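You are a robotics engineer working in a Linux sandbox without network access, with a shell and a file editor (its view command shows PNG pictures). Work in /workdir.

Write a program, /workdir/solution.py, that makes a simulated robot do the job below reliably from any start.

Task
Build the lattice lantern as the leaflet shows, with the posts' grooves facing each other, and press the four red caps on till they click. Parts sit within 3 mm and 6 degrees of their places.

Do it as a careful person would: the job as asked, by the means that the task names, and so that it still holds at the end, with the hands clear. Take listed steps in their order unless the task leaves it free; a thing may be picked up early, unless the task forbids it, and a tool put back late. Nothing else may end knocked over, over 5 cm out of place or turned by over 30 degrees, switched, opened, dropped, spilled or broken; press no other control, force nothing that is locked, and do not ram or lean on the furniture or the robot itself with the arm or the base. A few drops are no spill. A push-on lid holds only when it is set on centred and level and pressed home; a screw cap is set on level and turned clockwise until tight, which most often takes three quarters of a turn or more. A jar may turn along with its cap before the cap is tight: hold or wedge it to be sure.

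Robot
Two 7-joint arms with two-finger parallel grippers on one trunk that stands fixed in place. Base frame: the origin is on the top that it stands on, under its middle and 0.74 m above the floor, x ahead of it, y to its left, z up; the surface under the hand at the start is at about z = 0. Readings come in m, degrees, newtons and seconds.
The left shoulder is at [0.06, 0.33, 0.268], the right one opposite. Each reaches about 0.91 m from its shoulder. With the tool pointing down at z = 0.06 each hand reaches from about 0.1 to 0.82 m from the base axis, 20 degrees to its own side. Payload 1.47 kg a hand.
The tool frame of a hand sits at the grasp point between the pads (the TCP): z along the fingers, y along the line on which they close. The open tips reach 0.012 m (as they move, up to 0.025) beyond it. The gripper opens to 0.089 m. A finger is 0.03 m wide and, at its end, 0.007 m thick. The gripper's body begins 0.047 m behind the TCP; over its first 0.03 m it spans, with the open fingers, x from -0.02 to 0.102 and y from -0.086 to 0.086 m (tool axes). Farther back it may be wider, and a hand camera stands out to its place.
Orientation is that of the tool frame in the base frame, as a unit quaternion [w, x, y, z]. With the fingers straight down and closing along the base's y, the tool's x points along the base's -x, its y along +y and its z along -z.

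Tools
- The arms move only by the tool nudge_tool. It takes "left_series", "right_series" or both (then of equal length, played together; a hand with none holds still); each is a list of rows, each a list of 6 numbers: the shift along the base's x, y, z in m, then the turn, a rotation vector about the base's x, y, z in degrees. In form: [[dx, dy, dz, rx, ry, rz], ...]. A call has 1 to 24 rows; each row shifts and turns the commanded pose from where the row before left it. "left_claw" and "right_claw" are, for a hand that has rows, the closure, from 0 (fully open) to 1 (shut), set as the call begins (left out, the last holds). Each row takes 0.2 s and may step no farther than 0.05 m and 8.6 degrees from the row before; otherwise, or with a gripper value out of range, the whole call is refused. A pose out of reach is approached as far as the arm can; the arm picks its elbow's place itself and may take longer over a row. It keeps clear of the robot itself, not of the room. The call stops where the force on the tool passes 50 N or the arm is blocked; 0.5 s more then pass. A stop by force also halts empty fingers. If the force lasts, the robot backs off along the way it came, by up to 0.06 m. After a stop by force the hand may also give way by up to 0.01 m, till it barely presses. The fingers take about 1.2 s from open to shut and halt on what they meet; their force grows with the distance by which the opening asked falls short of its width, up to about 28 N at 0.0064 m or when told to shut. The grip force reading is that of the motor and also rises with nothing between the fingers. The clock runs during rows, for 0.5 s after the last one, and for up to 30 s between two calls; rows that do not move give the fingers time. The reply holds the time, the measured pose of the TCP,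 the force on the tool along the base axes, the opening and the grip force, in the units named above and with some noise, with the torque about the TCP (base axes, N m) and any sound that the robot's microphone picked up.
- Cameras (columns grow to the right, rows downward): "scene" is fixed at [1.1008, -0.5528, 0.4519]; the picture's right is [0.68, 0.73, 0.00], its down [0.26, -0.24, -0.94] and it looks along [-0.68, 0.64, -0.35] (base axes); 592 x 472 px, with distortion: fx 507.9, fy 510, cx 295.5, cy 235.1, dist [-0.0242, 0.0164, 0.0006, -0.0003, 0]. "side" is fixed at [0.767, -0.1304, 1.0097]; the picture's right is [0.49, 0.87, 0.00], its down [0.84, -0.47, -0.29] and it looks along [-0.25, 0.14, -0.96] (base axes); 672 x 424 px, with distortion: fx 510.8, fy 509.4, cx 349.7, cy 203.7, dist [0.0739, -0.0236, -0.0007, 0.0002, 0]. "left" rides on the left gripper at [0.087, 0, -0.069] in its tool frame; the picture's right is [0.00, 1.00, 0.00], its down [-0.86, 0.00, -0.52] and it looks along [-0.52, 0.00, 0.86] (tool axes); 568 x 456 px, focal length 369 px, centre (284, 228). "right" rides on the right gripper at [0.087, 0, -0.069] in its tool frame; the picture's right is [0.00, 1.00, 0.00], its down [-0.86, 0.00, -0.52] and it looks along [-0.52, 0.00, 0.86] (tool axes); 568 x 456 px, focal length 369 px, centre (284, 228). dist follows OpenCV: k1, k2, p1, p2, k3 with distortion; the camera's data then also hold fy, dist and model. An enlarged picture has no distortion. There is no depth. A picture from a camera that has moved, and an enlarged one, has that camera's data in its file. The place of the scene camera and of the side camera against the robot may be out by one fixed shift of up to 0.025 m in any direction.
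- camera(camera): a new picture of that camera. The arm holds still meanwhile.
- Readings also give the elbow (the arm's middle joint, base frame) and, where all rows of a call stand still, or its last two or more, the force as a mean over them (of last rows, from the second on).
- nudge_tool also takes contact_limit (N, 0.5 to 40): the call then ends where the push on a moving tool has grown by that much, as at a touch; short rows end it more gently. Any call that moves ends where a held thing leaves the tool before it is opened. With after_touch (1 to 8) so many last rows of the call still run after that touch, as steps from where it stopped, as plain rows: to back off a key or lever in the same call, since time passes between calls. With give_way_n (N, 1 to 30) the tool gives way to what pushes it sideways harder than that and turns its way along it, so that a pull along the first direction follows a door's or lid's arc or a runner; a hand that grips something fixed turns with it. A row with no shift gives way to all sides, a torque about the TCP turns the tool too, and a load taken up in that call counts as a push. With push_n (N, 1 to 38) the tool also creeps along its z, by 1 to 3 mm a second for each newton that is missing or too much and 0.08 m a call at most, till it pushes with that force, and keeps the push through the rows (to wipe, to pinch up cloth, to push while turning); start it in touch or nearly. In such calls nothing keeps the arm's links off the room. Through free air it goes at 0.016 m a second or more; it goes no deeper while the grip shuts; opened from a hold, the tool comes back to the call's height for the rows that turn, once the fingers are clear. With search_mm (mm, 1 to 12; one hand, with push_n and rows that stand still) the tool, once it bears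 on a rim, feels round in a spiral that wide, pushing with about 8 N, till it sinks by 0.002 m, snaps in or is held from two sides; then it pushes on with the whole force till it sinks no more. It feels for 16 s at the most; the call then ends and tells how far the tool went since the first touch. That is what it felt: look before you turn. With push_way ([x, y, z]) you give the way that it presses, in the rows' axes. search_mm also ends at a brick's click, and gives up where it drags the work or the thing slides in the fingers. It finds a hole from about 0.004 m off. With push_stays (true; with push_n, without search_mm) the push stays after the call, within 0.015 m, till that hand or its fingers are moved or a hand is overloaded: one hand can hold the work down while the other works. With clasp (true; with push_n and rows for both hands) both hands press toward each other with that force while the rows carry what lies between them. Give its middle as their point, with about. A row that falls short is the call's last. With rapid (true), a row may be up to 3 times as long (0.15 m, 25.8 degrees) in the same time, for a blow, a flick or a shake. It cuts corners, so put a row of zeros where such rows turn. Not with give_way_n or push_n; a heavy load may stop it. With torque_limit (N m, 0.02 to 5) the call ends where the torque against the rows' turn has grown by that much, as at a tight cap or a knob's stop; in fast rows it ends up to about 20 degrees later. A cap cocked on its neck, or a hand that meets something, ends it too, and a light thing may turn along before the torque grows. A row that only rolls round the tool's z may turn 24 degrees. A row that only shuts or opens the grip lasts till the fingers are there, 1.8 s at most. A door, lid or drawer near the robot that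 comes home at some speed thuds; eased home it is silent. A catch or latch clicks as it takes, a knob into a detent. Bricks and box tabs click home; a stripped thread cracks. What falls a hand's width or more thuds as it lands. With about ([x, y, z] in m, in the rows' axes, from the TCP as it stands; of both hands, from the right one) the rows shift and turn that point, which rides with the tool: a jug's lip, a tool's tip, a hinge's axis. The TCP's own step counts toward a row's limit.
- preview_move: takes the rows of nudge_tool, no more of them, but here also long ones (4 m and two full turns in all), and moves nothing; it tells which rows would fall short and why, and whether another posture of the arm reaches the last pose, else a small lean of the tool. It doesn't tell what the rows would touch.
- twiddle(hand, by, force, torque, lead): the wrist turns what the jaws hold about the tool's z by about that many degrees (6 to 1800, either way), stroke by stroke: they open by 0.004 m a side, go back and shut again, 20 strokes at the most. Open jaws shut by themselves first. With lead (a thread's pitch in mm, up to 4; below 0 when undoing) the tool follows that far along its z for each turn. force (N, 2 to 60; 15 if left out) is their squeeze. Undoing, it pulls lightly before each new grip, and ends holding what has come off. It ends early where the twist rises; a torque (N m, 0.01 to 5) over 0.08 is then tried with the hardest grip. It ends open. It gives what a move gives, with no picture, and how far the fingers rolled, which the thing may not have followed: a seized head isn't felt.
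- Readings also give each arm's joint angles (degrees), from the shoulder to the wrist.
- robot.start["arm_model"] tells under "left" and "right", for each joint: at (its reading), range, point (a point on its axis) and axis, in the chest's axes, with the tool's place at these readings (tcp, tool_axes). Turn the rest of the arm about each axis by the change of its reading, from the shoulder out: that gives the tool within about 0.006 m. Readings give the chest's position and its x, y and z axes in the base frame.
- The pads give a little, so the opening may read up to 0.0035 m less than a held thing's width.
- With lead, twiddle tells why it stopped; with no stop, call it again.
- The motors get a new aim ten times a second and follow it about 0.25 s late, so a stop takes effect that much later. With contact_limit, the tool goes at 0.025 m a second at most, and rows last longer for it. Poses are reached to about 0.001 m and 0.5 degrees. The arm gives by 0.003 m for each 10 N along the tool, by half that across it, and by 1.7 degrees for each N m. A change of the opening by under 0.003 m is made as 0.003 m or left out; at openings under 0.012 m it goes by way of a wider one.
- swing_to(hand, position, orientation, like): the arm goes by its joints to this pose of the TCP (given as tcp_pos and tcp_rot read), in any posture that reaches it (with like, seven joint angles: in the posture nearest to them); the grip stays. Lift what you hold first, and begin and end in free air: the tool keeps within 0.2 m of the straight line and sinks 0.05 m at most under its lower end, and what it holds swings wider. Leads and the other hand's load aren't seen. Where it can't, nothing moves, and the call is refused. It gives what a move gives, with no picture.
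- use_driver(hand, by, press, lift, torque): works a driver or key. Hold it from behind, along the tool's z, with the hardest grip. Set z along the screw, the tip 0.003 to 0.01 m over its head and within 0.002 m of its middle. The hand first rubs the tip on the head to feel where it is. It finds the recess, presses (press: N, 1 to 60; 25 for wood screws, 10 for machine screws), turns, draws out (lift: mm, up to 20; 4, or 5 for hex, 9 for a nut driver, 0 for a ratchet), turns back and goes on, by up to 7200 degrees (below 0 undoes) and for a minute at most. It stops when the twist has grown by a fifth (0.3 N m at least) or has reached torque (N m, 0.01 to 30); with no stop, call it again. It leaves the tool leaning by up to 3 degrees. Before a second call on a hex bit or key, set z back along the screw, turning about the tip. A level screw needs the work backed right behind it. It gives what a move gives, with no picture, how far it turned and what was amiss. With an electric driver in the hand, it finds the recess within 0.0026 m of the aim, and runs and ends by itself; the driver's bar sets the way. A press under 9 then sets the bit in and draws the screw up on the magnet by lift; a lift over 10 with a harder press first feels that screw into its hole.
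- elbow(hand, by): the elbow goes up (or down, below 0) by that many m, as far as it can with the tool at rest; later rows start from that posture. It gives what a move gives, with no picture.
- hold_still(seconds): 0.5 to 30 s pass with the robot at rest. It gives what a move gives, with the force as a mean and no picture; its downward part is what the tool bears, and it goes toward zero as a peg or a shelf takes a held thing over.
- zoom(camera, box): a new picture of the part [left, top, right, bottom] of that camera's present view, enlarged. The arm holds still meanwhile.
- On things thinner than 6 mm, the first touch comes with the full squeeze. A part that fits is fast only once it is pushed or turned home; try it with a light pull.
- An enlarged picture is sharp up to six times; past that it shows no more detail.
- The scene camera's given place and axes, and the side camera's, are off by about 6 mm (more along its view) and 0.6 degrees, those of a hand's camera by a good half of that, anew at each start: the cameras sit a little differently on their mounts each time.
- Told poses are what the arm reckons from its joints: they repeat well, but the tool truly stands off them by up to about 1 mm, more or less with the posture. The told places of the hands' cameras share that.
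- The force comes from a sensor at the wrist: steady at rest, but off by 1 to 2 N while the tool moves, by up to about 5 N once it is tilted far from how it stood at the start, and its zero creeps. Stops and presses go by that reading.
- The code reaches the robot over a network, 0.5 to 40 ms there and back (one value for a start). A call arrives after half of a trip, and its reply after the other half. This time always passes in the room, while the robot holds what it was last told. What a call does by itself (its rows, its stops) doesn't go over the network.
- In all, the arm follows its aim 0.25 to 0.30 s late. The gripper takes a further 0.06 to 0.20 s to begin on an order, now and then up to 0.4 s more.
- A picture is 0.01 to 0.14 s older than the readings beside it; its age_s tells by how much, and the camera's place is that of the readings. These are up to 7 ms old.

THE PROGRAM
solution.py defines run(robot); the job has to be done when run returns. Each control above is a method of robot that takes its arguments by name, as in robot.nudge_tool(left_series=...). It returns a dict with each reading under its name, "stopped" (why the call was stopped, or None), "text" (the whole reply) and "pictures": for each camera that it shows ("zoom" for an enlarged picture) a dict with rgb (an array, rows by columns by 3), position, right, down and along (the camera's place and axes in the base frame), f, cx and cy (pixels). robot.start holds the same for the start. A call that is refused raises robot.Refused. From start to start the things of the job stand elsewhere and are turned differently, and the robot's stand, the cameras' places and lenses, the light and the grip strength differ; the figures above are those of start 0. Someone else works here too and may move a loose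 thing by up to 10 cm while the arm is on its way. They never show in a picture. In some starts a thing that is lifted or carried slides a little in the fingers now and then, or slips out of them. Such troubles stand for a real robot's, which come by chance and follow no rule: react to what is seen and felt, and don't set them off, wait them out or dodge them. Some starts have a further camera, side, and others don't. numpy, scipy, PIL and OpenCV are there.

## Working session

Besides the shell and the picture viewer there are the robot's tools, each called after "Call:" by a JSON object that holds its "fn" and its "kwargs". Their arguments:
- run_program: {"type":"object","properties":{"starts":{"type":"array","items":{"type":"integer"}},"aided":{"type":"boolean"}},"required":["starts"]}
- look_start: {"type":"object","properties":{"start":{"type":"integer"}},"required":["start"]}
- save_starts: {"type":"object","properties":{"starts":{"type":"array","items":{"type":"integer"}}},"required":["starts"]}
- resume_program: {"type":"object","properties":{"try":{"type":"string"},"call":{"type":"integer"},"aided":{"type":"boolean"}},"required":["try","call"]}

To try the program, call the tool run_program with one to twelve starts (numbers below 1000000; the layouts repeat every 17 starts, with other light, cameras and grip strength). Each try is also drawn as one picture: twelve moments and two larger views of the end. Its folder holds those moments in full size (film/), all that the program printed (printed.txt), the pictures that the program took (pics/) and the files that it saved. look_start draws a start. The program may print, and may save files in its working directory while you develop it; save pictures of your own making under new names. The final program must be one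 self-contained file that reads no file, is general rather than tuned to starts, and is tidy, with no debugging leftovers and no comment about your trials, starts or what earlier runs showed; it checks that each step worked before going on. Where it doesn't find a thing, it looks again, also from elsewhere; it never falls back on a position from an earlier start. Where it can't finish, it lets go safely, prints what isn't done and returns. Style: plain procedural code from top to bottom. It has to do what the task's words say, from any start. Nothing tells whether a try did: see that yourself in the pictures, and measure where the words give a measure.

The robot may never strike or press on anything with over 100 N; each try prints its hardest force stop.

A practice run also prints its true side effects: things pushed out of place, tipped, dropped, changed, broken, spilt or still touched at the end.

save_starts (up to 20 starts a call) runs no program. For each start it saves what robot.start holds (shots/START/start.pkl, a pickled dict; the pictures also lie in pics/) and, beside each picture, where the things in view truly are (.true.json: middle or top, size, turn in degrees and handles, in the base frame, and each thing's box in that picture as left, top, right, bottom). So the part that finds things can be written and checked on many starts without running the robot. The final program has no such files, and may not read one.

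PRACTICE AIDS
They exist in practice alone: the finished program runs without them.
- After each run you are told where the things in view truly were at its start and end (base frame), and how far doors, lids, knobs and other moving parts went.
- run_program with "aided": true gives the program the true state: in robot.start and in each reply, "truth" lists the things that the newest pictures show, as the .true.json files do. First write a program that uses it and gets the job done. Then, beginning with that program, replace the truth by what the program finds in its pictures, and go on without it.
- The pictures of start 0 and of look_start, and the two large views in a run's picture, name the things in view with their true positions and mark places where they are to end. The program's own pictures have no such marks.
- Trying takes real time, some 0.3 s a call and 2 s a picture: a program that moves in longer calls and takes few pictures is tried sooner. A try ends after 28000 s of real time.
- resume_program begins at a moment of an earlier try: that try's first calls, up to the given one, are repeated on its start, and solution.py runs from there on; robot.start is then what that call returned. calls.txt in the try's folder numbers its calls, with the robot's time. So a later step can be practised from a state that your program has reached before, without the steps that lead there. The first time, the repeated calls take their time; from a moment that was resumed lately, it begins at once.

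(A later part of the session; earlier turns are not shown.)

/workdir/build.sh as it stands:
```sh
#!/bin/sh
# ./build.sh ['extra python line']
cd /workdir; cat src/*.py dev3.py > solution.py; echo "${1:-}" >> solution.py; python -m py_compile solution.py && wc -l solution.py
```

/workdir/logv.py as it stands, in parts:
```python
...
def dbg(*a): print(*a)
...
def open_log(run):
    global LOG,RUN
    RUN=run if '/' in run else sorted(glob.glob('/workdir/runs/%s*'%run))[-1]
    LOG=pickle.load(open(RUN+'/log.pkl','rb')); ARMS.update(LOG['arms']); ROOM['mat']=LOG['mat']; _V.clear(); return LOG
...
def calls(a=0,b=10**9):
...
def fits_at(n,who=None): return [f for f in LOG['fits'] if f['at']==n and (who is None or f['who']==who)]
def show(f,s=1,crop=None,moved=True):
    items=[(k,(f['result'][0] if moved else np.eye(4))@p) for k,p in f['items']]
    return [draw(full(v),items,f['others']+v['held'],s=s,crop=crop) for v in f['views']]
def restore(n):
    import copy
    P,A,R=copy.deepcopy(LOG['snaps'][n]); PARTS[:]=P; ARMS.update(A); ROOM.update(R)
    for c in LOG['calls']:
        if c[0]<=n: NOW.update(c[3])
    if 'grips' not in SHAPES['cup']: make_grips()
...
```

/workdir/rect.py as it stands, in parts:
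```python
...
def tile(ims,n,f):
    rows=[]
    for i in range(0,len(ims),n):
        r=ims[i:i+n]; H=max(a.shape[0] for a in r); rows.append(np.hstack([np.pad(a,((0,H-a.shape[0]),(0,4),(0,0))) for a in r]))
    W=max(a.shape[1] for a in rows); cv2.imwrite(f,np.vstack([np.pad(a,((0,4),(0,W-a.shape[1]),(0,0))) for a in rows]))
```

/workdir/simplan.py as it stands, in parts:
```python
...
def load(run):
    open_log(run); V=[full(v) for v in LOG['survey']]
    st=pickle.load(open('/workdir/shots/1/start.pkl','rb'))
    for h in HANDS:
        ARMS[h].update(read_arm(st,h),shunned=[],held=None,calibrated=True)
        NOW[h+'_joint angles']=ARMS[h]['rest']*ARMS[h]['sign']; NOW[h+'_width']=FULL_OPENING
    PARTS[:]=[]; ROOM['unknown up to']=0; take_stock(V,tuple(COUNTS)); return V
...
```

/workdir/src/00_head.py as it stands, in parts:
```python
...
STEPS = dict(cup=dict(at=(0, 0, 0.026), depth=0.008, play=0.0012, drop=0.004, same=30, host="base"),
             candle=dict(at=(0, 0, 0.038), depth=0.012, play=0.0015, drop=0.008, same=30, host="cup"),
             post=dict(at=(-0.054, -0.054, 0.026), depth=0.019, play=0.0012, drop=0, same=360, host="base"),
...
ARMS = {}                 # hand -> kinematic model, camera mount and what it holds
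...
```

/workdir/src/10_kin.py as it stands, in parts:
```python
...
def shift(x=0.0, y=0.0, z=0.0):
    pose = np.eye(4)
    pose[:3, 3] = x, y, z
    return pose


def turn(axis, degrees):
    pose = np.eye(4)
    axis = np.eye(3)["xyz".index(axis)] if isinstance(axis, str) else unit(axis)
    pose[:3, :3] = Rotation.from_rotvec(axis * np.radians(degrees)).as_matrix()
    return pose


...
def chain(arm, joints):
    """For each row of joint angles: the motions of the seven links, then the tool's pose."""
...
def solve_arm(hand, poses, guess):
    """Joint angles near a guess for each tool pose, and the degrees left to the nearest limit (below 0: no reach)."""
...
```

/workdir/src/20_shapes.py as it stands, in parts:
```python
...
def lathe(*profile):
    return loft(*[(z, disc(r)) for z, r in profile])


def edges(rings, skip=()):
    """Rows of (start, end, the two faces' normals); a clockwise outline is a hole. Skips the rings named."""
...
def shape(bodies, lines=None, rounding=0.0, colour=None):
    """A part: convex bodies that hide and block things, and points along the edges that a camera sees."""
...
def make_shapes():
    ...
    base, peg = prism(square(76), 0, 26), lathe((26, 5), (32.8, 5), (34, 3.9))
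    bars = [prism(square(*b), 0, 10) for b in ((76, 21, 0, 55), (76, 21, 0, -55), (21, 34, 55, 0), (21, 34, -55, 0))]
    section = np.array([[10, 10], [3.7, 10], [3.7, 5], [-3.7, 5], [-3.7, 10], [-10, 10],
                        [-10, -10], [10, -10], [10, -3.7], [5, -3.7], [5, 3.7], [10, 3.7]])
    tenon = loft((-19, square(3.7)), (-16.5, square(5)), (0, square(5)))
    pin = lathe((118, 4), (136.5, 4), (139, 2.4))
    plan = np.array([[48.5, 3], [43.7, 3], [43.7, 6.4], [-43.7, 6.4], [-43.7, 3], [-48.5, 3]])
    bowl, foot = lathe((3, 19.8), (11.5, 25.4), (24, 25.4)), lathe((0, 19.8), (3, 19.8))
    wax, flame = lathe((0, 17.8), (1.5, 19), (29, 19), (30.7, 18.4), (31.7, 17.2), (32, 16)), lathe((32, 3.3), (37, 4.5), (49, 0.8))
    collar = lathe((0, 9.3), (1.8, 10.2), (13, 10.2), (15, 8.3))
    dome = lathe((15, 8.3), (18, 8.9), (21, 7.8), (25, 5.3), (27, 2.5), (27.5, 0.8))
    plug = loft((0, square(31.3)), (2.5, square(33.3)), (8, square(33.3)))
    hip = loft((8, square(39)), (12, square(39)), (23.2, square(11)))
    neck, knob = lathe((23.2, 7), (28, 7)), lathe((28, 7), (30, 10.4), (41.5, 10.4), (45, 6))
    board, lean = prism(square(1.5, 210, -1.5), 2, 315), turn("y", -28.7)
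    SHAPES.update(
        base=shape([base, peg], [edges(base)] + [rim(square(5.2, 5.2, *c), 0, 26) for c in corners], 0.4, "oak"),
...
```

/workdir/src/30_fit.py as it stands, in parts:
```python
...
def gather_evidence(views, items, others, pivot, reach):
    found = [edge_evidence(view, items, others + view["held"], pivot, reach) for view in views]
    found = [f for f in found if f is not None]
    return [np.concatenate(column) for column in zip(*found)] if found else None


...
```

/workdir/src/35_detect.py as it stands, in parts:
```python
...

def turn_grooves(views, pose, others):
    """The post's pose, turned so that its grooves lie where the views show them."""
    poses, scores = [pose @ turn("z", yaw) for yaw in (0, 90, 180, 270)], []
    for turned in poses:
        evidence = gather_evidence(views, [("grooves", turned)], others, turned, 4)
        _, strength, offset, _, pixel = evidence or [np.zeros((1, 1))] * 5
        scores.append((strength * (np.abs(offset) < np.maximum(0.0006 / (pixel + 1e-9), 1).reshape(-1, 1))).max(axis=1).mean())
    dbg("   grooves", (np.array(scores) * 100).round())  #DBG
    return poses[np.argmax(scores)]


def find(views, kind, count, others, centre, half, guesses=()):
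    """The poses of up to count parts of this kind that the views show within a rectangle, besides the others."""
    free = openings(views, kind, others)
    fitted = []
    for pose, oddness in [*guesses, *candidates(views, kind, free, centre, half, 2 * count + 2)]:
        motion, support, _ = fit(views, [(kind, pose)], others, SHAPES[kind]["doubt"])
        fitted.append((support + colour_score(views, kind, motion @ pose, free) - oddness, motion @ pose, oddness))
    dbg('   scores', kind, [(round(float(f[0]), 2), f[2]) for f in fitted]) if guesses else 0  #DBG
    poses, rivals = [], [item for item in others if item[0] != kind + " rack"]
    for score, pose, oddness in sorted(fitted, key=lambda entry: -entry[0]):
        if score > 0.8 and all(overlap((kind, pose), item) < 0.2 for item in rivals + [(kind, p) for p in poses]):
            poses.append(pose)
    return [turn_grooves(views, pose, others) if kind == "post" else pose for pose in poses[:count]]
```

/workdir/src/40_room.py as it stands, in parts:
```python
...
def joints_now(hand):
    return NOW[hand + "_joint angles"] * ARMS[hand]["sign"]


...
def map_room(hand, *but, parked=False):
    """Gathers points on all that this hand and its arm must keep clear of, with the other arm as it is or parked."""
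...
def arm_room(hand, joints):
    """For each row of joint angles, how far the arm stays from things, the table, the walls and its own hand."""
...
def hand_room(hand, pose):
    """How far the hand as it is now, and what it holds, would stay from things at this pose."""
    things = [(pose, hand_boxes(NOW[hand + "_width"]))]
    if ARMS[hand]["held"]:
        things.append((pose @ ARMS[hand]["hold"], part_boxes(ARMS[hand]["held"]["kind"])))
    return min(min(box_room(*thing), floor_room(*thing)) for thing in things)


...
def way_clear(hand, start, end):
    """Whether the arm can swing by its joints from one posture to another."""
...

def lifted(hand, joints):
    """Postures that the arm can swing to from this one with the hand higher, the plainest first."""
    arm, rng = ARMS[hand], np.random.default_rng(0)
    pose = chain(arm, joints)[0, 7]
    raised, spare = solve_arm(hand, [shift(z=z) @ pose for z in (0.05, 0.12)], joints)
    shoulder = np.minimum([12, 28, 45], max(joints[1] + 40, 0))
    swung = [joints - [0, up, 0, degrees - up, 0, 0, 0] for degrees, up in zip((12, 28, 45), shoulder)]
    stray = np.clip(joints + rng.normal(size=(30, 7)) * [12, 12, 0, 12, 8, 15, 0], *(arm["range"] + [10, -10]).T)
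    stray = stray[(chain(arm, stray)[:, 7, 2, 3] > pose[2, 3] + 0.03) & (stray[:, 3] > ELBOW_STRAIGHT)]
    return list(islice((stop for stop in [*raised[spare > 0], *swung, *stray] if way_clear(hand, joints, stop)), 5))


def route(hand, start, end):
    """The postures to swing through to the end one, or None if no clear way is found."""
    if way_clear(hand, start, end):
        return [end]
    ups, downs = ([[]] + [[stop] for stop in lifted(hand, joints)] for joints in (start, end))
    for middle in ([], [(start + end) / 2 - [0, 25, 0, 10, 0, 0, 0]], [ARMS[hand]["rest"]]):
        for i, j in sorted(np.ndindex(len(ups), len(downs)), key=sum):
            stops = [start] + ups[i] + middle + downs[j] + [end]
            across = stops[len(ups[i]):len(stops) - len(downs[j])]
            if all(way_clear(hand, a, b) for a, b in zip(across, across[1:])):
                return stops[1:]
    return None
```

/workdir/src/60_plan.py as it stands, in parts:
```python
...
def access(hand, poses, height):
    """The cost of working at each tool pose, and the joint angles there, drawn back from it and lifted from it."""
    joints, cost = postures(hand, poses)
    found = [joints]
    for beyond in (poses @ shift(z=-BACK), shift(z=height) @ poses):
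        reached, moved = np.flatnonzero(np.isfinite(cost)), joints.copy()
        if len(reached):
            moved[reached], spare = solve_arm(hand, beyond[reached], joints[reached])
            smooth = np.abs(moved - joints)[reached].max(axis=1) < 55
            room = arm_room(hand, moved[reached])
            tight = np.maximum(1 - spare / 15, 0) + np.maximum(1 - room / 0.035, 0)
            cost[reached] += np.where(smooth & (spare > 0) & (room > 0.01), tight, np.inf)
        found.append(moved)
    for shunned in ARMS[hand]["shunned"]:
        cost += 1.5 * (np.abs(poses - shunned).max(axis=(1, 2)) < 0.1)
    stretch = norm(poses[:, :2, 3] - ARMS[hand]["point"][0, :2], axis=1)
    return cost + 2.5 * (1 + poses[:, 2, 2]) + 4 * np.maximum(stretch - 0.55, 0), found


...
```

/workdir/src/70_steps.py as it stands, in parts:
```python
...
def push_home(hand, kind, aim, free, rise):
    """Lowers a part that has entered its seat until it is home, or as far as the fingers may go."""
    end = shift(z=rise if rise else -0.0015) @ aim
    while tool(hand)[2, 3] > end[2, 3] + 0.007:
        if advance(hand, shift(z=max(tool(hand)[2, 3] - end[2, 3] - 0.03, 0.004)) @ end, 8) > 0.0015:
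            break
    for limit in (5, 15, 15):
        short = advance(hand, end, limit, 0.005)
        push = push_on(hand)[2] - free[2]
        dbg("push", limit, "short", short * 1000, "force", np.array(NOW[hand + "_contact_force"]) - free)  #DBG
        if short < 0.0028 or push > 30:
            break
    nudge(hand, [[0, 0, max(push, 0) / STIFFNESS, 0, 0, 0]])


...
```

```bash
cd /workdir && python - <<'E'
p='src/40_room.py'; s=open(p).read()
a=s.index('def lifted(')
s=s[:a]+'''def lifted(hand, joints):
    """The same posture with the hand higher: raised straight, or swung up by the shoulder and the elbow."""
    raised, spare = solve_arm(hand, [shift(z=z) @ chain(ARMS[hand], joints)[0, 7] for z in (0.06, 0.12)], joints)
    shoulder = np.minimum([12, 28, 45], max(joints[1] + 40, 0))
    return [*raised[spare > 0], *(joints - [0, up, 0, all_up - up, 0, 0, 0] for all_up, up in zip((12, 28, 45), shoulder))]


def route(hand, start, end):
    """The postures to swing through to the end one, or None. Ways grow from both ends until two of them meet."""
    arm, rng = ARMS[hand], np.random.default_rng(0)
    if way_clear(hand, start, end):
        return [end]
    ways, plain = ([[start]], [[end]]), [lifted(hand, joints) + [arm["rest"]] for joints in (start, end)]
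    for side in (0, 1) * 100:
        way = ways[side][0 if plain[side] else rng.integers(len(ways[side]))]
        stop = plain[side].pop(0) if plain[side] else way[-1] + rng.normal(size=7) * [15, 12, 0, 12, 10, 15, 15]
        pose = chain(arm, stop)[0, 7]
        if (solve_arm(hand, pose, stop)[1][0] > -5 and hand_room(hand, pose) > 0.012 and arm_room(hand, stop)[0] > 0.01
                and way_clear(hand, way[-1], stop)):
            ways[side].append(way + [stop])
            for meeting in ways[1 - side][:8]:
                if way_clear(hand, stop, meeting[-1]):
                    first, second = (way + [stop], meeting)[::1 - 2 * side]
                    return first[1:] + second[::-1]
    return None


'''
open(p,'w').write(s)
p='src/00_head.py'; s=open(p).read()
s=s.replace('islice, ','').replace('at=(0, 0, 0.038), depth=0.012','at=(0, 0, 0.039), depth=0.011')
open(p,'w').write(s)
p='src/20_shapes.py'; s=open(p).read()
s=s.replace('(29, 19), (30.7, 18.4), (31.7, 17.2), (32, 16)), lathe((32, 3.3)','(30, 19), (31.7, 18.4), (32.7, 17.2), (33, 16)), lathe((33, 3.3)')
open(p,'w').write(s)
p='src/35_detect.py'; s=open(p).read()
a=s.index('def turn_grooves'); b=s.index('def find(views')
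s=s[:a]+'''def turn_grooves(views, pose, others):
    """The post's pose, turned so that its two grooves lie on the sides where the views show their edges."""
    scores = np.zeros(4)
    for side in range(4):
        evidence = gather_evidence(views, [("groove", pose @ turn("z", 90 * side))], others, pose, 4)
        if evidence:
            _, strength, offset, _, pixel = evidence
            strength = (strength * (np.abs(offset) < np.maximum(0.0005 / pixel, 1)[:, None])).max(axis=1)
            scores[side] = (strength - 0.3).sum() / (len(strength) + 15)
    dbg("   grooves", (scores * 100).round())  #DBG
    return pose @ turn("z", 90 * np.argmax(scores + np.roll(scores, -1)))


'''+s[b:]
open(p,'w').write(s)
p='src/70_steps.py'; s=open(p).read()
s=s.replace('''for limit in (5, 15, 15):''','''for limit in (5, 15, 30):''').replace("if short < 0.0028 or push > 30:","if short < 0.0026:")
open(p,'w').write(s)
p='src/60_plan.py'; s=open(p).read()
s=s.replace("4 * np.maximum(stretch - 0.55, 0)","6 * np.maximum(stretch - 0.55, 0)")
open(p,'w').write(s)
E
cat > /tmp/t28.py <<'E'
exec(open('/workdir/logv.py').read())
open_log('012_start1'); restore(478)
h='right'; map_room(h); q=joints_now(h)
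for e in ([45,24,0,73,-10,93,135],[35,6,0,102,14,64,-61]):
    t=time.time(); print(route(h,q,np.array(e,float)),time.time()-t)
E
python /tmp/t28.py; ./build.sh 'MAXSET=6'
```

```text
[array([ 64.12,  31.07,   1.1 ,  75.87,  10.92,  61.98, -30.81]), array([ 45.26,  27.4 ,   0.  ,  57.93, -10.27, 104.53, 133.19]), array([ 45.,  24.,   0.,  73., -10.,  93., 135.])] 2.418142557144165
[array([  52.71,   24.96,    0.  ,   78.28,   -4.52,   59.01, -105.52]), array([ 34.65,   5.87,   0.  ,  92.46,  13.17,  73.47, -58.93]), array([ 35.,   6.,   0., 102.,  14.,  64., -61.])] 1.4399478435516357
1752 solution.py
```

Call:
{"fn": "run_program", "kwargs": {"starts": [1,2,3,5], "aided": true}}

```text
start 1: the program ran to its end; ended at 1350 s after 1076 calls; force stops 0; side effects: none; picture: runs/013_start1/film.png
truly, at the start (base frame, m): oak lantern base middle [0.425, 0.02, 0.029], turned 90.0 degrees; red candle cup middle [0.623, -0.314, 0.024], turned -145.0 degrees; battery candle middle [0.579, 0.143, 0.037], turned -99.0 degrees; grooved walnut post middle [0.546, -0.305, 0.096], turned 90.0 degrees; lattice panel middle [0.492, 0.325, 0.064], turned 90.0 degrees; maple rail middle [0.32, 0.162, 0.022], turned -137.0 degrees; grooved walnut post middle [0.492, -0.305, 0.096], turned 90.0 degrees; lattice panel middle [0.444, 0.325, 0.064], turned 90.0 degrees; maple rail middle [0.404, 0.21, 0.022], turned -105.0 degrees; grooved walnut post middle [0.438, -0.305, 0.096], turned 90.0 degrees; lattice panel middle [0.396, 0.325, 0.064], turned 90.0 degrees; maple rail middle [0.444, 0.185, 0.022], turned 90.0 degrees; grooved walnut post middle [0.384, -0.305, 0.096], turned 90.0 degrees; lattice panel middle [0.348, 0.325, 0.064], turned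 90.0 degrees; maple rail middle [0.492, 0.185, 0.022], turned 90.0 degrees; oak top frame middle [0.41, -0.163, 0.017], turned 90.0 degrees
truly, at the end (base frame, m): oak lantern base middle [0.425, 0.021, 0.029], turned 90.0 degrees; red candle cup middle [0.425, 0.021, 0.05], turned -174.0 degrees; battery candle middle [0.424, 0.021, 0.076], turned -68.0 degrees; grooved walnut post middle [0.371, 0.075, 0.098], turned -90.0 degrees; lattice panel middle [0.426, -0.033, 0.086], turned 0.0 degrees; maple rail middle [0.425, 0.075, 0.145], turned 0.0 degrees; grooved walnut post middle [0.371, -0.033, 0.098], turned 0.0 degrees; lattice panel middle [0.479, 0.022, 0.086], turned 90.0 degrees; maple rail middle [0.479, 0.02, 0.145], turned -89.0 degrees; grooved walnut post middle [0.48, -0.033, 0.098], turned 90.0 degrees; lattice panel middle [0.371, 0.022, 0.086], turned 90.0 degrees; maple rail middle [0.425, -0.033, 0.145], turned 0.0 degrees; grooved walnut post middle [0.479, 0.075, 0.098], turned -180.0 degrees; lattice panel middle [0.425, 0.075, 0.086], turned 0.0 degrees; maple rail middle [0.371, 0.022, 0.145], turned -90.0 degrees; oak top frame middle [0.41, -0.163, 0.017], turned 90.0 degrees
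Trying again: the rail does not sit right.
Trying again: the rail is not where it was.
Trying again: the rail is not where it was.
Trying again: no rail can be gripped where it lies.
Trying again: the rail is not where it was.
Trying again: no rail can be gripped where it lies.
Trying again: no rail can be gripped where it lies.
Traceback (most recent call last):
  File "solution.py", line 1749, in run
    try: _run(robot)
         ~~~~^^^^^^^
  File "solution.py", line 1684, in run
    if not build(kind):
           ~~~~~^^^^^^
  File "solution.py", line 1663, in build
    hand = holder()
  File "solution.py", line 1737, in holder
    if NOW.get('setbacks',0)>MAXSET: raise RuntimeError('too many setbacks')
                                     ^^^^^^^^^^^^^^^^^^^^^^^^^^^^^^^^^^^^^^^
RuntimeError: too many setbacks

real 1446 cpu 211 calls 1076 sim 1350.1

start 2: the program ran to its end; ended at 1390 s after 1102 calls; force stops 0; side effects: lantern rail3 is still touched; picture: runs/013_start2/film.png
truly, at the start (base frame, m): oak lantern base middle [0.425, 0.02, 0.029], turned 90.0 degrees; red candle cup middle [0.622, -0.301, 0.024], turned -87.0 degrees; battery candle middle [0.617, 0.13, 0.037], turned -128.0 degrees; grooved walnut post middle [0.546, -0.305, 0.096], turned 90.0 degrees; lattice panel middle [0.492, 0.325, 0.064], turned 90.0 degrees; maple rail middle [0.379, 0.202, 0.022], turned -62.0 degrees; grooved walnut post middle [0.492, -0.305, 0.096], turned 90.0 degrees; lattice panel middle [0.444, 0.325, 0.064], turned 90.0 degrees; maple rail middle [0.304, 0.2, 0.022], turned 105.0 degrees; grooved walnut post middle [0.438, -0.305, 0.096], turned 90.0 degrees; lattice panel middle [0.396, 0.325, 0.064], turned 90.0 degrees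; maple rail middle [0.452, 0.21, 0.022], turned -79.0 degrees; grooved walnut post middle [0.384, -0.305, 0.096], turned 90.0 degrees; lattice panel middle [0.348, 0.325, 0.064], turned 90.0 degrees; maple rail middle [0.519, 0.176, 0.022], turned -79.0 degrees; oak top frame middle [0.41, -0.163, 0.017], turned 90.0 degrees
truly, at the end (base frame, m): oak lantern base middle [0.426, 0.02, 0.029], turned 90.0 degrees; red candle cup middle [0.426, 0.02, 0.05], turned -175.0 degrees; battery candle middle [0.425, 0.02, 0.076], turned -160.0 degrees; grooved walnut post middle [0.372, 0.074, 0.098], turned -90.0 degrees; lattice panel middle [0.426, -0.034, 0.086], turned 180.0 degrees; maple rail middle [0.371, 0.019, 0.145], turned 90.0 degrees; grooved walnut post middle [0.372, -0.034, 0.098], turned 0.0 degrees; lattice panel middle [0.371, 0.02, 0.086], turned -90.0 degrees; maple rail middle [0.425, 0.074, 0.145], turned 180.0 degrees; grooved walnut post middle [0.48, 0.074, 0.098], turned 180.0 degrees; lattice panel middle [0.426, 0.074, 0.086], turned 0.0 degrees; maple rail middle [0.428, 0.073, 0.211], turned 0.0 degrees; grooved walnut post middle [0.48, -0.035, 0.098], turned 90.0 degrees; lattice panel middle [0.48, 0.019, 0.086], turned -91.0 degrees; maple rail middle [0.426, -0.034, 0.145], turned 0.0 degrees; oak top frame middle [0.41, -0.163, 0.017], turned 90.0 degrees
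Trying again: no candle can be gripped where it lies.
Trying again: no candle can be gripped where it lies.
Trying again: the arm was stopped on its way.
The rail slipped out of the fingers.
Trying again: the rail does not sit right.
Trying again: the rail is not where it was.
Trying again: the rail did not go in.
Trying again: the rail did not go in.
Traceback (most recent call last):
  File "solution.py", line 1749, in run
    try: _run(robot)
         ~~~~^^^^^^^
  File "solution.py", line 1684, in run
    if not build(kind):
           ~~~~~^^^^^^
  File "solution.py", line 1663, in build
    hand = holder()
  File "solution.py", line 1737, in holder
    if NOW.get('setbacks',0)>MAXSET: raise RuntimeError('too many setbacks')
                                     ^^^^^^^^^^^^^^^^^^^^^^^^^^^^^^^^^^^^^^^
RuntimeError: too many setbacks

real 1602 cpu 157 calls 1102 sim 1389.5

start 3: the program ran to its end; ended at 1157 s after 917 calls; force stops 0; side effects: lantern cap1 is still touched; picture: runs/013_start3/film.png
truly, at the start (base frame, m): oak lantern base middle [0.425, 0.02, 0.029], turned 90.0 degrees; red candle cup middle [0.626, -0.08, 0.024], turned 0.0 degrees; battery candle middle [0.625, -0.252, 0.037], turned 106.0 degrees; grooved walnut post middle [0.546, -0.305, 0.096], turned 90.0 degrees; lattice panel middle [0.492, 0.325, 0.064], turned 90.0 degrees; maple rail middle [0.307, 0.068, 0.022], turned -73.0 degrees; grooved walnut post middle [0.492, -0.305, 0.096], turned 90.0 degrees; lattice panel middle [0.444, 0.325, 0.064], turned 90.0 degrees; maple rail middle [0.264, 0.318, 0.01], turned 132.0 degrees; grooved walnut post middle [0.438, -0.305, 0.096], turned 90.0 degrees; lattice panel middle [0.396, 0.325, 0.064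], turned 90.0 degrees; maple rail middle [0.457, 0.419, 0.022], turned -4.0 degrees; grooved walnut post middle [0.384, -0.305, 0.096], turned 90.0 degrees; lattice panel middle [0.348, 0.325, 0.064], turned 90.0 degrees; maple rail middle [0.464, 0.2, 0.022], turned -173.0 degrees; oak top frame middle [0.41, -0.163, 0.017], turned 90.0 degrees
truly, at the end (base frame, m): oak lantern base middle [0.425, 0.02, 0.029], turned 90.0 degrees; red candle cup middle [0.426, 0.02, 0.05], turned 91.0 degrees; battery candle middle [0.425, 0.02, 0.076], turned -45.0 degrees; grooved walnut post middle [0.371, 0.074, 0.098], turned -90.0 degrees; lattice panel middle [0.425, 0.074, 0.086], turned 0.0 degrees; maple rail middle [0.371, 0.019, 0.145], turned 90.0 degrees; grooved walnut post middle [0.371, -0.034, 0.098], turned 0.0 degrees; lattice panel middle [0.371, 0.021, 0.086], turned -90.0 degrees; maple rail middle [0.479, 0.021, 0.145], turned -90.0 degrees; grooved walnut post middle [0.479, 0.074, 0.098], turned -180.0 degrees; lattice panel middle [0.426, -0.034, 0.086], turned 0.0 degrees; maple rail middle [0.425, 0.074, 0.145], turned 0.0 degrees; grooved walnut post middle [0.479, -0.034, 0.098], turned 90.0 degrees; lattice panel middle [0.479, 0.02, 0.086], turned -89.0 degrees; maple rail middle [0.425, -0.034, 0.145], turned -180.0 degrees; oak top frame middle [0.426, 0.02, 0.161], turned -180.0 degrees
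Trying again: the rail lies otherwise than it seemed.
Trying again: no clear way was found.
Trying again: the fingers met something beside the frame.
Trying again: the frame lies otherwise than it seemed.
Trying again: the cap lies otherwise than it seemed.
Trying again: a move was refused: it found no way there; nothing moved.
Trying again: a move was refused: it found no way there; nothing moved.
Traceback (most recent call last):
  File "solution.py", line 1749, in run
    try: _run(robot)
         ~~~~^^^^^^^
  File "solution.py", line 1684, in run
    if not build(kind):
           ~~~~~^^^^^^
  File "solution.py", line 1663, in build
    hand = holder()
  File "solution.py", line 1737, in holder
    if NOW.get('setbacks',0)>MAXSET: raise RuntimeError('too many setbacks')
                                     ^^^^^^^^^^^^^^^^^^^^^^^^^^^^^^^^^^^^^^^
RuntimeError: too many setbacks

real 1379 cpu 211 calls 917 sim 1157.2

start 5: the program ran to its end; ended at 1282 s after 1155 calls; force stops 0; side effects: lantern panel2 is still touched; picture: runs/013_start5/film.png
truly, at the start (base frame, m): oak lantern base middle [0.425, 0.02, 0.029], turned 90.0 degrees; red candle cup middle [0.623, -0.356, 0.024], turned 172.0 degrees; battery candle middle [0.509, 0.157, 0.037], turned 159.0 degrees; grooved walnut post middle [0.546, -0.305, 0.096], turned 90.0 degrees; lattice panel middle [0.492, 0.325, 0.064], turned 90.0 degrees; maple rail middle [0.348, 0.185, 0.022], turned 90.0 degrees; grooved walnut post middle [0.492, -0.305, 0.096], turned 90.0 degrees; lattice panel middle [0.444, 0.325, 0.064], turned 90.0 degrees; maple rail middle [0.306, 0.039, 0.022], turned -109.0 degrees; grooved walnut post middle [0.438, -0.305, 0.096], turned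 90.0 degrees; lattice panel middle [0.396, 0.325, 0.064], turned 90.0 degrees; maple rail middle [0.444, 0.185, 0.022], turned 90.0 degrees; grooved walnut post middle [0.384, -0.305, 0.096], turned 90.0 degrees; lattice panel middle [0.348, 0.325, 0.064], turned 90.0 degrees; maple rail middle [0.446, 0.399, 0.022], turned 176.0 degrees; oak top frame middle [0.41, -0.163, 0.017], turned 90.0 degrees
truly, at the end (base frame, m): oak lantern base middle [0.425, 0.02, 0.029], turned 90.0 degrees; red candle cup middle [0.424, 0.02, 0.05], turned -134.0 degrees; battery candle middle [0.424, 0.02, 0.076], turned 158.0 degrees; grooved walnut post middle [0.37, -0.034, 0.098], turned 0.0 degrees; lattice panel middle [0.371, 0.02, 0.086], turned 89.0 degrees; maple rail middle [0.348, 0.185, 0.022], turned 90.0 degrees; grooved walnut post middle [0.479, 0.074, 0.098], turned 180.0 degrees; lattice panel middle [0.422, -0.033, 0.251], turned 0.0 degrees; maple rail middle [0.306, 0.039, 0.022], turned -109.0 degrees; grooved walnut post middle [0.371, 0.074, 0.098], turned -90.0 degrees; lattice panel middle [0.396, 0.325, 0.064], turned 90.0 degrees; maple rail middle [0.444, 0.185, 0.022], turned 90.0 degrees; grooved walnut post middle [0.479, -0.034, 0.098], turned 90.0 degrees; lattice panel middle [0.348, 0.325, 0.064], turned 90.0 degrees; maple rail middle [0.446, 0.399, 0.022], turned 176.0 degrees; oak top frame middle [0.41, -0.163, 0.017], turned 90.0 degrees
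Trying again: the panel did not go in.
Trying again: the panel did not go in.
Trying again: the panel did not go in.
Trying again: the panel did not go in.
Trying again: the panel did not go in.
Trying again: the panel did not go in.
Trying again: the panel did not go in.
Traceback (most recent call last):
  File "solution.py", line 1749, in run
    try: _run(robot)
         ~~~~^^^^^^^
  File "solution.py", line 1684, in run
    if not build(kind):
           ~~~~~^^^^^^
  File "solution.py", line 1663, in build
    hand = holder()
  File "solution.py", line 1737, in holder
    if NOW.get('setbacks',0)>MAXSET: raise RuntimeError('too many setbacks')
                                     ^^^^^^^^^^^^^^^^^^^^^^^^^^^^^^^^^^^^^^^
RuntimeError: too many setbacks

real 1645 cpu 85 calls 1155 sim 1281.6
```

```bash
cd /workdir; echo == 1; grep -n "SETBACK" runs/013_start1/dbg.txt | head -2; awk '/SETBACK/{c++} {a[NR]=$0} c==1&&!d{for(i=NR-16;i<=NR;i++)print a[i];d=1}' runs/013_start1/dbg.txt | cut -c1-200; echo; grep -h "feel" runs/013_start[123]/dbg.txt | grep -v "(0, 0)" | cut -c1-150 | head -30;  echo == 5; awk '/SETBACK/{c++} {a[NR]=$0} c==1&&!d{for(i=NR-24;i<=NR;i++)print a[i];d=1}' runs/013_start5/dbg.txt | cut -c1-200; grep "hold panel" runs/013_start5/dbg.txt | cut -c1-230
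```

```text
== 1
236:[745 917s] SETBACK the rail does not sit right
241:[753 932s] SETBACK the rail is not where it was
[675 829s] -- checkpoint
[676 830s] DELIVER rail seat 0 rise 0.0 q [ 39.   1.   0. 117.  -0.  63.  39.]
[686 840s] lantern ('(-0.1 0.3 0.2|0.00 -0.00 -0.09)', 0.91) ('(-0.0 0.3 0.2|0.00 -0.00 -0.09)', 0.91)
[686 840s]   host post (0.1 -0.0 -0.0|-0.03 -0.04 0.08) 0.5556 total (0.3 -0.1 -0.3|-0.03 0.02 0.10)  vs truth [-0.1, 0.1, 0.6] yaw 0.1
[686 840s]   host post (-0.1 -0.3 -0.0|0.07 0.02 0.14) 0.888 total (0.1 -0.0 0.4|0.16 -0.04 0.72)  vs truth [-0.2, 0.4, 1.1] yaw 0.7
[686 840s] seat rail sights [10.9 10.8  9.5 10.   8.5  8.9] moved [ 0.2 -0.1  0. ] 0.0398 base  vs truth [-0.4, 0.1, 0.7] yaw -0.0
[689 843s] hold rail ('(0.2 0.3 -2.2|0.47 2.15 0.02)', 0.92) ('(1.1 0.2 -5.0|0.69 -2.09 0.07)', 0.87)  vs truth [-0.1, 0.5, -0.3] yaw 0.2 vs truth [0.4, 0.3, 1.9] yaw 0.1
[695 851s] feel (0, 0) off [-0.6  0.4 -0.5 -0.2  0.2 -0.4] sunk 6.4361 force [0.4 0.1 0.1] [-6.  7.  3.]
[698 854s] push 5 short 3.2805 force [-0.3 -0.2  4.5]
[700 856s] push 15 short 2.2823 force [-1.3 -0.2  7.7]
[710 866s] seated rail [-1.6 -0.4 -2. ] 1.5774 [0.74, 0.73]  vs truth [-1.9, -0.1, -1.3] yaw 0.6
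[716 878s] pressed rail right by -1.1845 [-0.6 -0.4  1.7] 0
[724 885s] seated rail [-1.6  2.4  5.2] 1.8343 [0.87, 0.88]  vs truth [-1.9, 2.7, 6.0] yaw 0.4
[730 896s] pressed rail right by 6.0574 [0.2 0.3 0.2] 0
[738 904s] seated rail [-0.3  1.4  2.8] 1.443 [0.91, 0.89]  vs truth [-0.6, 1.8, 3.6] yaw -0.1
[744 915s] pressed rail right by 3.4666 [0.5 0.2 0.1] 0
[745 917s] SETBACK the rail does not sit right

[665 872s] feel (0, 1) off [-0.6  0.3 -0.   0.1  0.2 -0.1] sunk -1.3347 force [ 0.5  0.3 -0.5] [10.  0. -3.]
[672 881s] feel (0, -1) off [ 0.2 -0.1 -0.6  0.   0.1 -0.1] sunk 7.0722 force [ 0.1  0.2 -0.1] [10. -6. -3.]
[919 1195s] feel (0, 1) off [-0.4  0.2  0.2 -0.3  0.   0.4] sunk 0.6122 force [-0.3  0.2  0.6] [ 10. -10.  -2.]
[926 1203s] feel (0, -1) off [-0.3  0.4  1.1  0.2  0.2 -0. ] sunk 0.8293 force [-0.3 -0.2  1. ] [14. -1. -1.]
[933 1210s] feel (1, 0) off [ 0.  -0.  -0.3 -0.3  0.   0.4] sunk 0.7123 force [0.3 0.2 1.2] [11.  4. -2.]
[940 1218s] feel (-1, 0) off [ 0.4 -0.3 -0.1  0.1  0.  -0. ] sunk 0.3757 force [ 0.3 -0.1  0.3] [16.  3. -1.]
[947 1225s] feel (1, 1) off [ 0.2 -0.3  0.2  0.1  0.  -0. ] sunk 0.5936 force [-0.3 -0.1  0.8] [14. -2. -1.]
[954 1233s] feel (-1, -1) off [ 0.1 -0.7 -0.1  0.1  0.  -0.1] sunk 0.4717 force [0.1 0.3 0.2] [ 7.  1. -2.]
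[961 1240s] feel (1, -1) off [-0.3 -0.6  0.   0.1  0.  -0.1] sunk 0.2702 force [ 0.  -0.1  1.1] [12.  0. -1.]
[968 1248s] feel (-1, 1) off [-0.4  0.7  0.   0.1  0.  -0. ] sunk 0.5934 force [ 0.2 -0.3  0.2] [13.  3. -1.]
[975 1255s] feel (0, 2) off [-0.5  0.3  0.2 -0.3 -0.2 -0. ] sunk -0.7387 force [0.3 0.4 0. ] [ 9.  1. -2.]
[982 1263s] feel (0, -2) off [-0.8  0.1  0.  -0.6  0.  -0.1] sunk 0.6606 force [0.1 0.  1.1] [17.  5. -1.]
[989 1271s] feel (2, 0) off [-0.3 -0.4 -0.2  0.2 -0.1 -0.1] sunk 0.4654 force [ 0.1 -0.6  0.4] [15.  2. -2.]
[996 1278s] feel (-2, 0) off [-0.3  0.4  0.1  0.1 -0.1 -0.1] sunk 0.6148 force [-0.1  0.1  1. ] [14.  1. -2.]
[1023 1304s] feel (0, 1) off [ 0.1 -0.4  0.  -0.   0.2 -0.1] sunk 0.4301 force [ 0.3 -0.4  0.7] [13.  0. -2.]
[1030 1312s] feel (0, -1) off [-0.4 -0.1 -0.9 -0.  -0.1  0.4] sunk 0.6247 force [ 0.1 -0.4  1.3] [16.  4. -1.]
[1037 1320s] feel (1, 0) off [ 0.1 -0.3  0.4 -0.  -0.2 -0.1] sunk 0.5967 force [ 0.2 -0.4  1.4] [19.  3. -2.]
[1044 1327s] feel (-1, 0) off [-0.2 -0.1  0.  -0.1 -0.1 -0.1] sunk 0.4159 force [-0.1  0.1  0.8] [16. -7. -2.]
[1051 1334s] feel (1, 1) off [ 0.2 -0.2  0.2  0.3  0.3 -0.1] sunk 0.3939 force [ 0.1 -0.1  0.3] [15. -3. -2.]
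[1058 1342s] feel (-1, -1) off [-0.2  0.5  0.3 -0.  -0.2 -0.1] sunk 0.5018 force [-0.1 -0.4  0.6] [17. -8. -2.]
[1065 1349s] feel (1, -1) off [-0.  -0.4 -0.6 -0.  -0.2 -0.1] sunk 0.095 force [0.  0.3 0.9] [15.  0. -2.]
[1072 1357s] feel (-1, 1) off [ 0.8 -0.3  0.6 -0.  -0.1 -0.1] sunk 0.5754 force [-0.2  0.1  0.4] [13. -2. -2.]
[1079 1364s] feel (0, 2) off [ 0.2  0.3 -0.2 -0.  -0.1 -0.1] sunk 0.6204 force [-0.3  0.2  0.9] [16. -4. -2.]
[1086 1372s] feel (0, -2) off [-0.  -0.7 -0.7 -0.  -0.1 -0.1] sunk -0.8357 force [0.4 0.3 0.9] [13.  3. -2.]
[1093 1380s] feel (2, 0) off [-0.7  0.5 -0.6 -0.  -0.1 -0.1] sunk 0.4988 force [ 0.2 -0.3  0.8] [19. -1. -1.]
[1100 1387s] feel (-2, 0) off [ 0.9 -0.1 -0.5 -0.  -0.1  0.2] sunk 0.5852 force [-0.2  0.   1. ] [15. -3. -2.]
[393 500s] feel (0, 1) off [-0.2 -0.5  0.2  0.4  0.1 -0.4] sunk 6.8099 force [ 0.  -0.2  0. ] [-2. -9.  1.]
[552 689s] feel (0, 1) off [ 0.2 -0.7 -0.5 -0.  -0.3  0.1] sunk 7.1323 force [-0.5  0.  -0.2] [ 2. -6.  1.]
[722 886s] feel (0, 1) off [-0.3  0.  -0.6  0.  -0.  -0.1] sunk 0.4901 force [0.2 0.2 0.6] [-1.  1. -1.]
[729 893s] feel (0, -1) off [-0.3 -0.3  0.2  0.1 -0.5 -0.4] sunk 0.0718 force [ 0.1 -0.2  1. ] [ 3. -1.  0.]
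== 5
[417 525s]    scores panel [(1.66, 0), (1.65, 0), (0.97, 0)]
[417 525s] measured panel (441.7 326.7 15.6|1.78 -0.09 89.97) -> (443.8 325.4 15.7|0.23 -0.39 90.03)  vs truth [-0.3, 0.0, 0.2] yaw 0.0
[422 530s] last look 0.5042 0.8879
[425 536s] gripped 0.006 off [ 0.1  0.3 -0.  -0.1  0.  -0.2] [-0.1, -0.4, 0.2]
[426 539s] -- checkpoint
[427 540s] DELIVER panel seat 0 rise 0.0 q [-50.  -1.   0. 110.  13.  62. -55.]
[436 549s] lantern ('(-0.2 0.2 -0.1|0.00 0.00 0.20)', 0.92) ('(-0.2 0.2 -0.1|0.00 0.00 0.19)', 0.91)
[436 549s]   host post (-0.6 0.2 0.0|0.20 -0.12 1.58) 0.9362 total (-1.1 0.8 -0.2|-0.19 -0.11 0.38)  vs truth [-0.8, 0.1, -1.1] yaw 0.7
[436 549s]   host post (0.4 -0.0 -0.1|-0.14 0.16 0.26) 0.954 total (-0.5 0.4 -0.1|-0.25 -0.19 -0.10)  vs truth [-0.2, 0.2, -1.2] yaw 0.2
[436 549s] seat panel sights [ 7.8  7.7 10.5 10.1 10.5 11.3] moved [-0.8  0.6 -0.2] -0.2503 base  vs truth [-0.3, 0.1, -0.8] yaw 0.3
[439 552s] hold panel ('(0.8 0.4 1.5|0.10 0.42 0.98)', 0.49) ('(-2.1 -0.2 17.9|0.01 -9.76 0.44)', 0.82)  vs truth [3.2, -1.3, 22.1] yaw 0.2 vs truth [-0.8, -1.0, 4.8] yaw -0.2
[445 558s] feel (0, 0) off [-1.3  0.7 -2.9  0.   0.1  0. ] sunk -5.4918 force [-1.7 -0.1 -5.8] [ 1. -1.  2.]
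[452 564s] feel (0, 1) off [-0.7  0.8 -1.9 -0.1  0.6 -0. ] sunk -3.394 force [-0.4 -0.1 -3.6] [7. 3. 3.]
[459 572s] feel (0, -1) off [ 0.1 -0.1 -1.3  0.  -0.4  0. ] sunk -1.8137 force [-0.2 -0.5 -2. ] [5. 1. 2.]
[466 578s] feel (1, 0) off [-0.3 -0.1 -0.3  0.3  0.2 -0.1] sunk -2.0355 force [0.  0.  0.5] [2. 5. 2.]
[473 585s] feel (-1, 0) off [ 0.1 -0.3 -0.3  0.4  0.2  0.1] sunk -2.2228 force [-0.1  0.1  0. ] [1. 3. 1.]
[480 592s] feel (1, 1) off [ 0.3 -0.2 -0.3  0.  -0.3  0.1] sunk -0.354 force [ 0.6 -0.4 -0.2] [4. 2. 2.]
[487 599s] feel (-1, -1) off [-0.3  0.1 -0.5 -0.2 -0.   0.1] sunk -1.4391 force [ 0.  -0.1  0.2] [3. 2. 2.]
[494 606s] feel (1, -1) off [ 0.4  0.7  0.5 -0.1 -0.  -0.4] sunk -0.9768 force [ 0.1 -0.5  0.2] [9. 4. 5.]
[501 613s] feel (-1, 1) off [ 0.3  0.4 -0.3 -0.1 -0.   0.1] sunk -1.3885 force [-0.4 -0.6  0.2] [6. 1. 4.]
[508 620s] feel (0, 2) off [ 0.4  0.2 -0.  -0.3 -0.1  0.3] sunk -1.2372 force [-0.1  0.1  0.1] [5. 6. 3.]
[515 627s] feel (0, -2) off [ 0.   0.2 -0.4  0.1 -0.1  0.3] sunk -1.1226 force [ 0.3 -0.1  0.4] [5. 5. 3.]
[522 634s] feel (2, 0) off [ 0.2 -0.4  0.6  0.2 -0.  -0.2] sunk -0.8097 force [0.2 0.2 0.1] [3. 8. 2.]
[529 641s] feel (-2, 0) off [-0.1  0.2 -0.  -0.2 -0.1  0.2] sunk -1.7279 force [ 0.3 -0.1 -0.1] [4. 7. 2.]
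[531 643s] SETBACK the panel did not go in
[384 484s] hold panel ('(0.6 -0.0 -0.6|0.02 -0.35 -0.18)', 0.95) ('(0.8 -0.1 -1.0|0.03 -0.46 -0.15)', 0.94)  vs truth [-0.1, 0.5, -0.5] yaw 0.0 vs truth [-0.0, -0.0, -0.0] yaw 0.2
[439 552s] hold panel ('(0.8 0.4 1.5|0.10 0.42 0.98)', 0.49) ('(-2.1 -0.2 17.9|0.01 -9.76 0.44)', 0.82)  vs truth [3.2, -1.3, 22.1] yaw 0.2 vs truth [-0.8, -1.0, 4.8] yaw -0.2
[543 653s] hold panel ('(-0.3 0.1 -0.3|0.07 -0.38 -0.91)', 0.64) ('(-4.6 0.0 5.7|0.10 -20.47 -0.56)', 0.93)  vs truth [21.1, -3.9, 4.9] yaw -1.0 vs truth [-0.8, -4.2, -0.7] yaw -0.6
[647 758s] hold panel ('(-0.0 0.2 0.9|-0.11 -0.27 -0.08)', 0.93) ('(-0.2 0.2 1.9|-0.08 -0.69 -0.19)', 0.93)  vs truth [-1.0, -2.3, -0.1] yaw 0.2 vs truth [-0.7, -2.6, -0.8] yaw 0.2
[751 862s] hold panel ('(0.1 -0.2 -0.3|0.12 0.02 0.38)', 0.93) ('(1.9 -0.3 -1.3|0.16 -1.95 0.56)', 0.93)  vs truth [-0.6, -2.0, -0.4] yaw -0.0 vs truth [-0.8, -1.4, -0.1] yaw -0.2
[855 966s] hold panel ('(-0.0 0.1 0.8|-0.01 -0.37 -0.35)', 0.93) ('(0.4 0.1 1.4|-0.02 -1.36 -0.42)', 0.93)  vs truth [-0.7, -1.0, -0.5] yaw -0.3 vs truth [-0.6, -1.3, -1.2] yaw -0.0
[959 1074s] hold panel ('(-0.4 0.1 -0.1|-0.13 -1.21 0.28)', 0.93) ('(-0.1 0.1 0.4|-0.08 -1.94 0.31)', 0.93)  vs truth [1.7, -2.3, -0.7] yaw 0.2 vs truth [0.0, -2.3, -1.0] yaw -0.1
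[1063 1182s] hold panel ('(0.2 -0.1 0.3|0.15 0.38 -0.18)', 0.93) ('(1.0 -0.2 0.2|0.13 -0.72 -0.22)', 0.93)  vs truth [-0.6, -1.2, -1.6] yaw 0.0 vs truth [0.2, -1.0, -1.6] yaw 0.3
```

```bash
cd /workdir && cat > /tmp/t31.py <<'E'
exec(open('/workdir/logv.py').read())
open_log('013_start5')
ims=show(fits_at(439)[1],1)+show(fits_at(543)[1],1)+show(fits_at(647)[0],1)
calls(425,428)
open_log('013_start1')
ims+=show(fits_at(689)[0],1)+show(fits_at(710)[0],1)
tile(ims,3,'v/a.png')
for i in range(17):
    st=pickle.load(open('shots/%d/start.pkl'%i,'rb')); c=st['pictures']['scene']; print(i,np.round(c['position'],2),np.round(c['along'],2),round(c['f']),c['rgb'].shape[:2],'side' in st['pictures'])
E
python /tmp/t31.py; grep -n -B3 -A3 "slipped\|left the\|STOPPED" runs/013_start2/dbg.txt | cut -c1-220 | head -40
```

```text
425 nudge l 1 rows sum [0.0, 0.0, 0.0, 0.0, 0.0, 0.0] left_claw=1.0 -> [443.5, 320.9, 114.8] F[-0.1, -0.4, 0.2] M[0.06, -0.02, 0.01] w6.0 
426 nudge l 13 rows sum [0.0, 0.0, 147.7, 0.0, 0.0, 0.0] -> [443.0, 320.4, 263.1] F[-0.4, -0.4, -0.4] M[0.07, -0.04, 0.0] w6.0 
427 nudge l 2 rows sum [0.0, 0.0, 0.0, 0.0, 0.0, 0.0] -> [443.1, 320.3, 263.3] F[-0.4, -0.4, -0.1] M[0.05, -0.05, -0.01] w6.0 
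428 swing l like [9, -17, 1, 120, -15, 81, 103] -> [442.9, 321.0, 324.2] F[-0.3, -0.1, -0.1] M[0.02, -0.04, 0.0] w6.0 q[8, -17, 2, 120, -15, 81, 103] 
0 [ 1.1  -0.55  0.45] [-0.68  0.64 -0.35] 508 (472, 592) True
1 [1.08 0.61 0.49] [-0.63 -0.64 -0.43] 503 (472, 592) True
2 [ 1.07 -0.63  0.34] [-0.64  0.73 -0.25] 545 (472, 592) True
3 [ 1.31 -0.89  0.45] [-0.65  0.73 -0.24] 613 (472, 592) True
4 [ 1.08 -0.63  0.32] [-0.67  0.72 -0.2 ] 539 (472, 592) True
5 [ 0.13 -0.68  0.53] [ 0.49  0.75 -0.45] 593 (472, 592) True
6 [ 1.01 -0.67  0.45] [-0.58  0.75 -0.32] 560 (472, 592) True
7 [ 1.04 -0.7   0.49] [-0.61  0.7  -0.38] 501 (472, 592) True
8 [ 0.95 -0.62  0.5 ] [-0.52  0.73 -0.45] 547 (472, 592) True
9 [ 1.02 -0.62  0.42] [-0.61  0.72 -0.33] 516 (472, 592) True
10 [1.12 0.57 0.43] [-0.72 -0.6  -0.35] 532 (472, 592) True
11 [ 0.83 -0.83  0.46] [-0.32  0.87 -0.38] 596 (472, 592) True
12 [ 1.04 -0.49  0.4 ] [-0.58  0.76 -0.29] 531 (472, 592) True
13 [ 0.97 -0.68  0.38] [-0.46  0.85 -0.25] 440 (472, 592) True
14 [ 0.94 -0.71  0.4 ] [-0.49  0.82 -0.29] 535 (472, 592) True
15 [ 0.94 -0.51  0.48] [-0.46  0.78 -0.43] 521 (472, 592) True
16 [ 0.87 -0.57  0.51] [-0.34  0.85 -0.41] 519 (472, 592) True
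252-[754 983s] gripped 0.0128 off [-0.3  0.6  0.3 -0.3  0.2 -0.2] [-0.1, -1.2, 0.0]
253-[755 985s] -- checkpoint
254-[756 986s] DELIVER rail seat 2 rise 0.0 q [ 48.  14.   0. 100.   0.  66.  48.]
255:[758 988s] STOPPED swing_to stopped (right hand): the held thing left the tool; the commanded pose is now the measured one
256-[758 988s] SOUND heard thud
257-[758 988s] TEXT heard: thud
258-[758 988s] SETBACK the arm was stopped on its way
```

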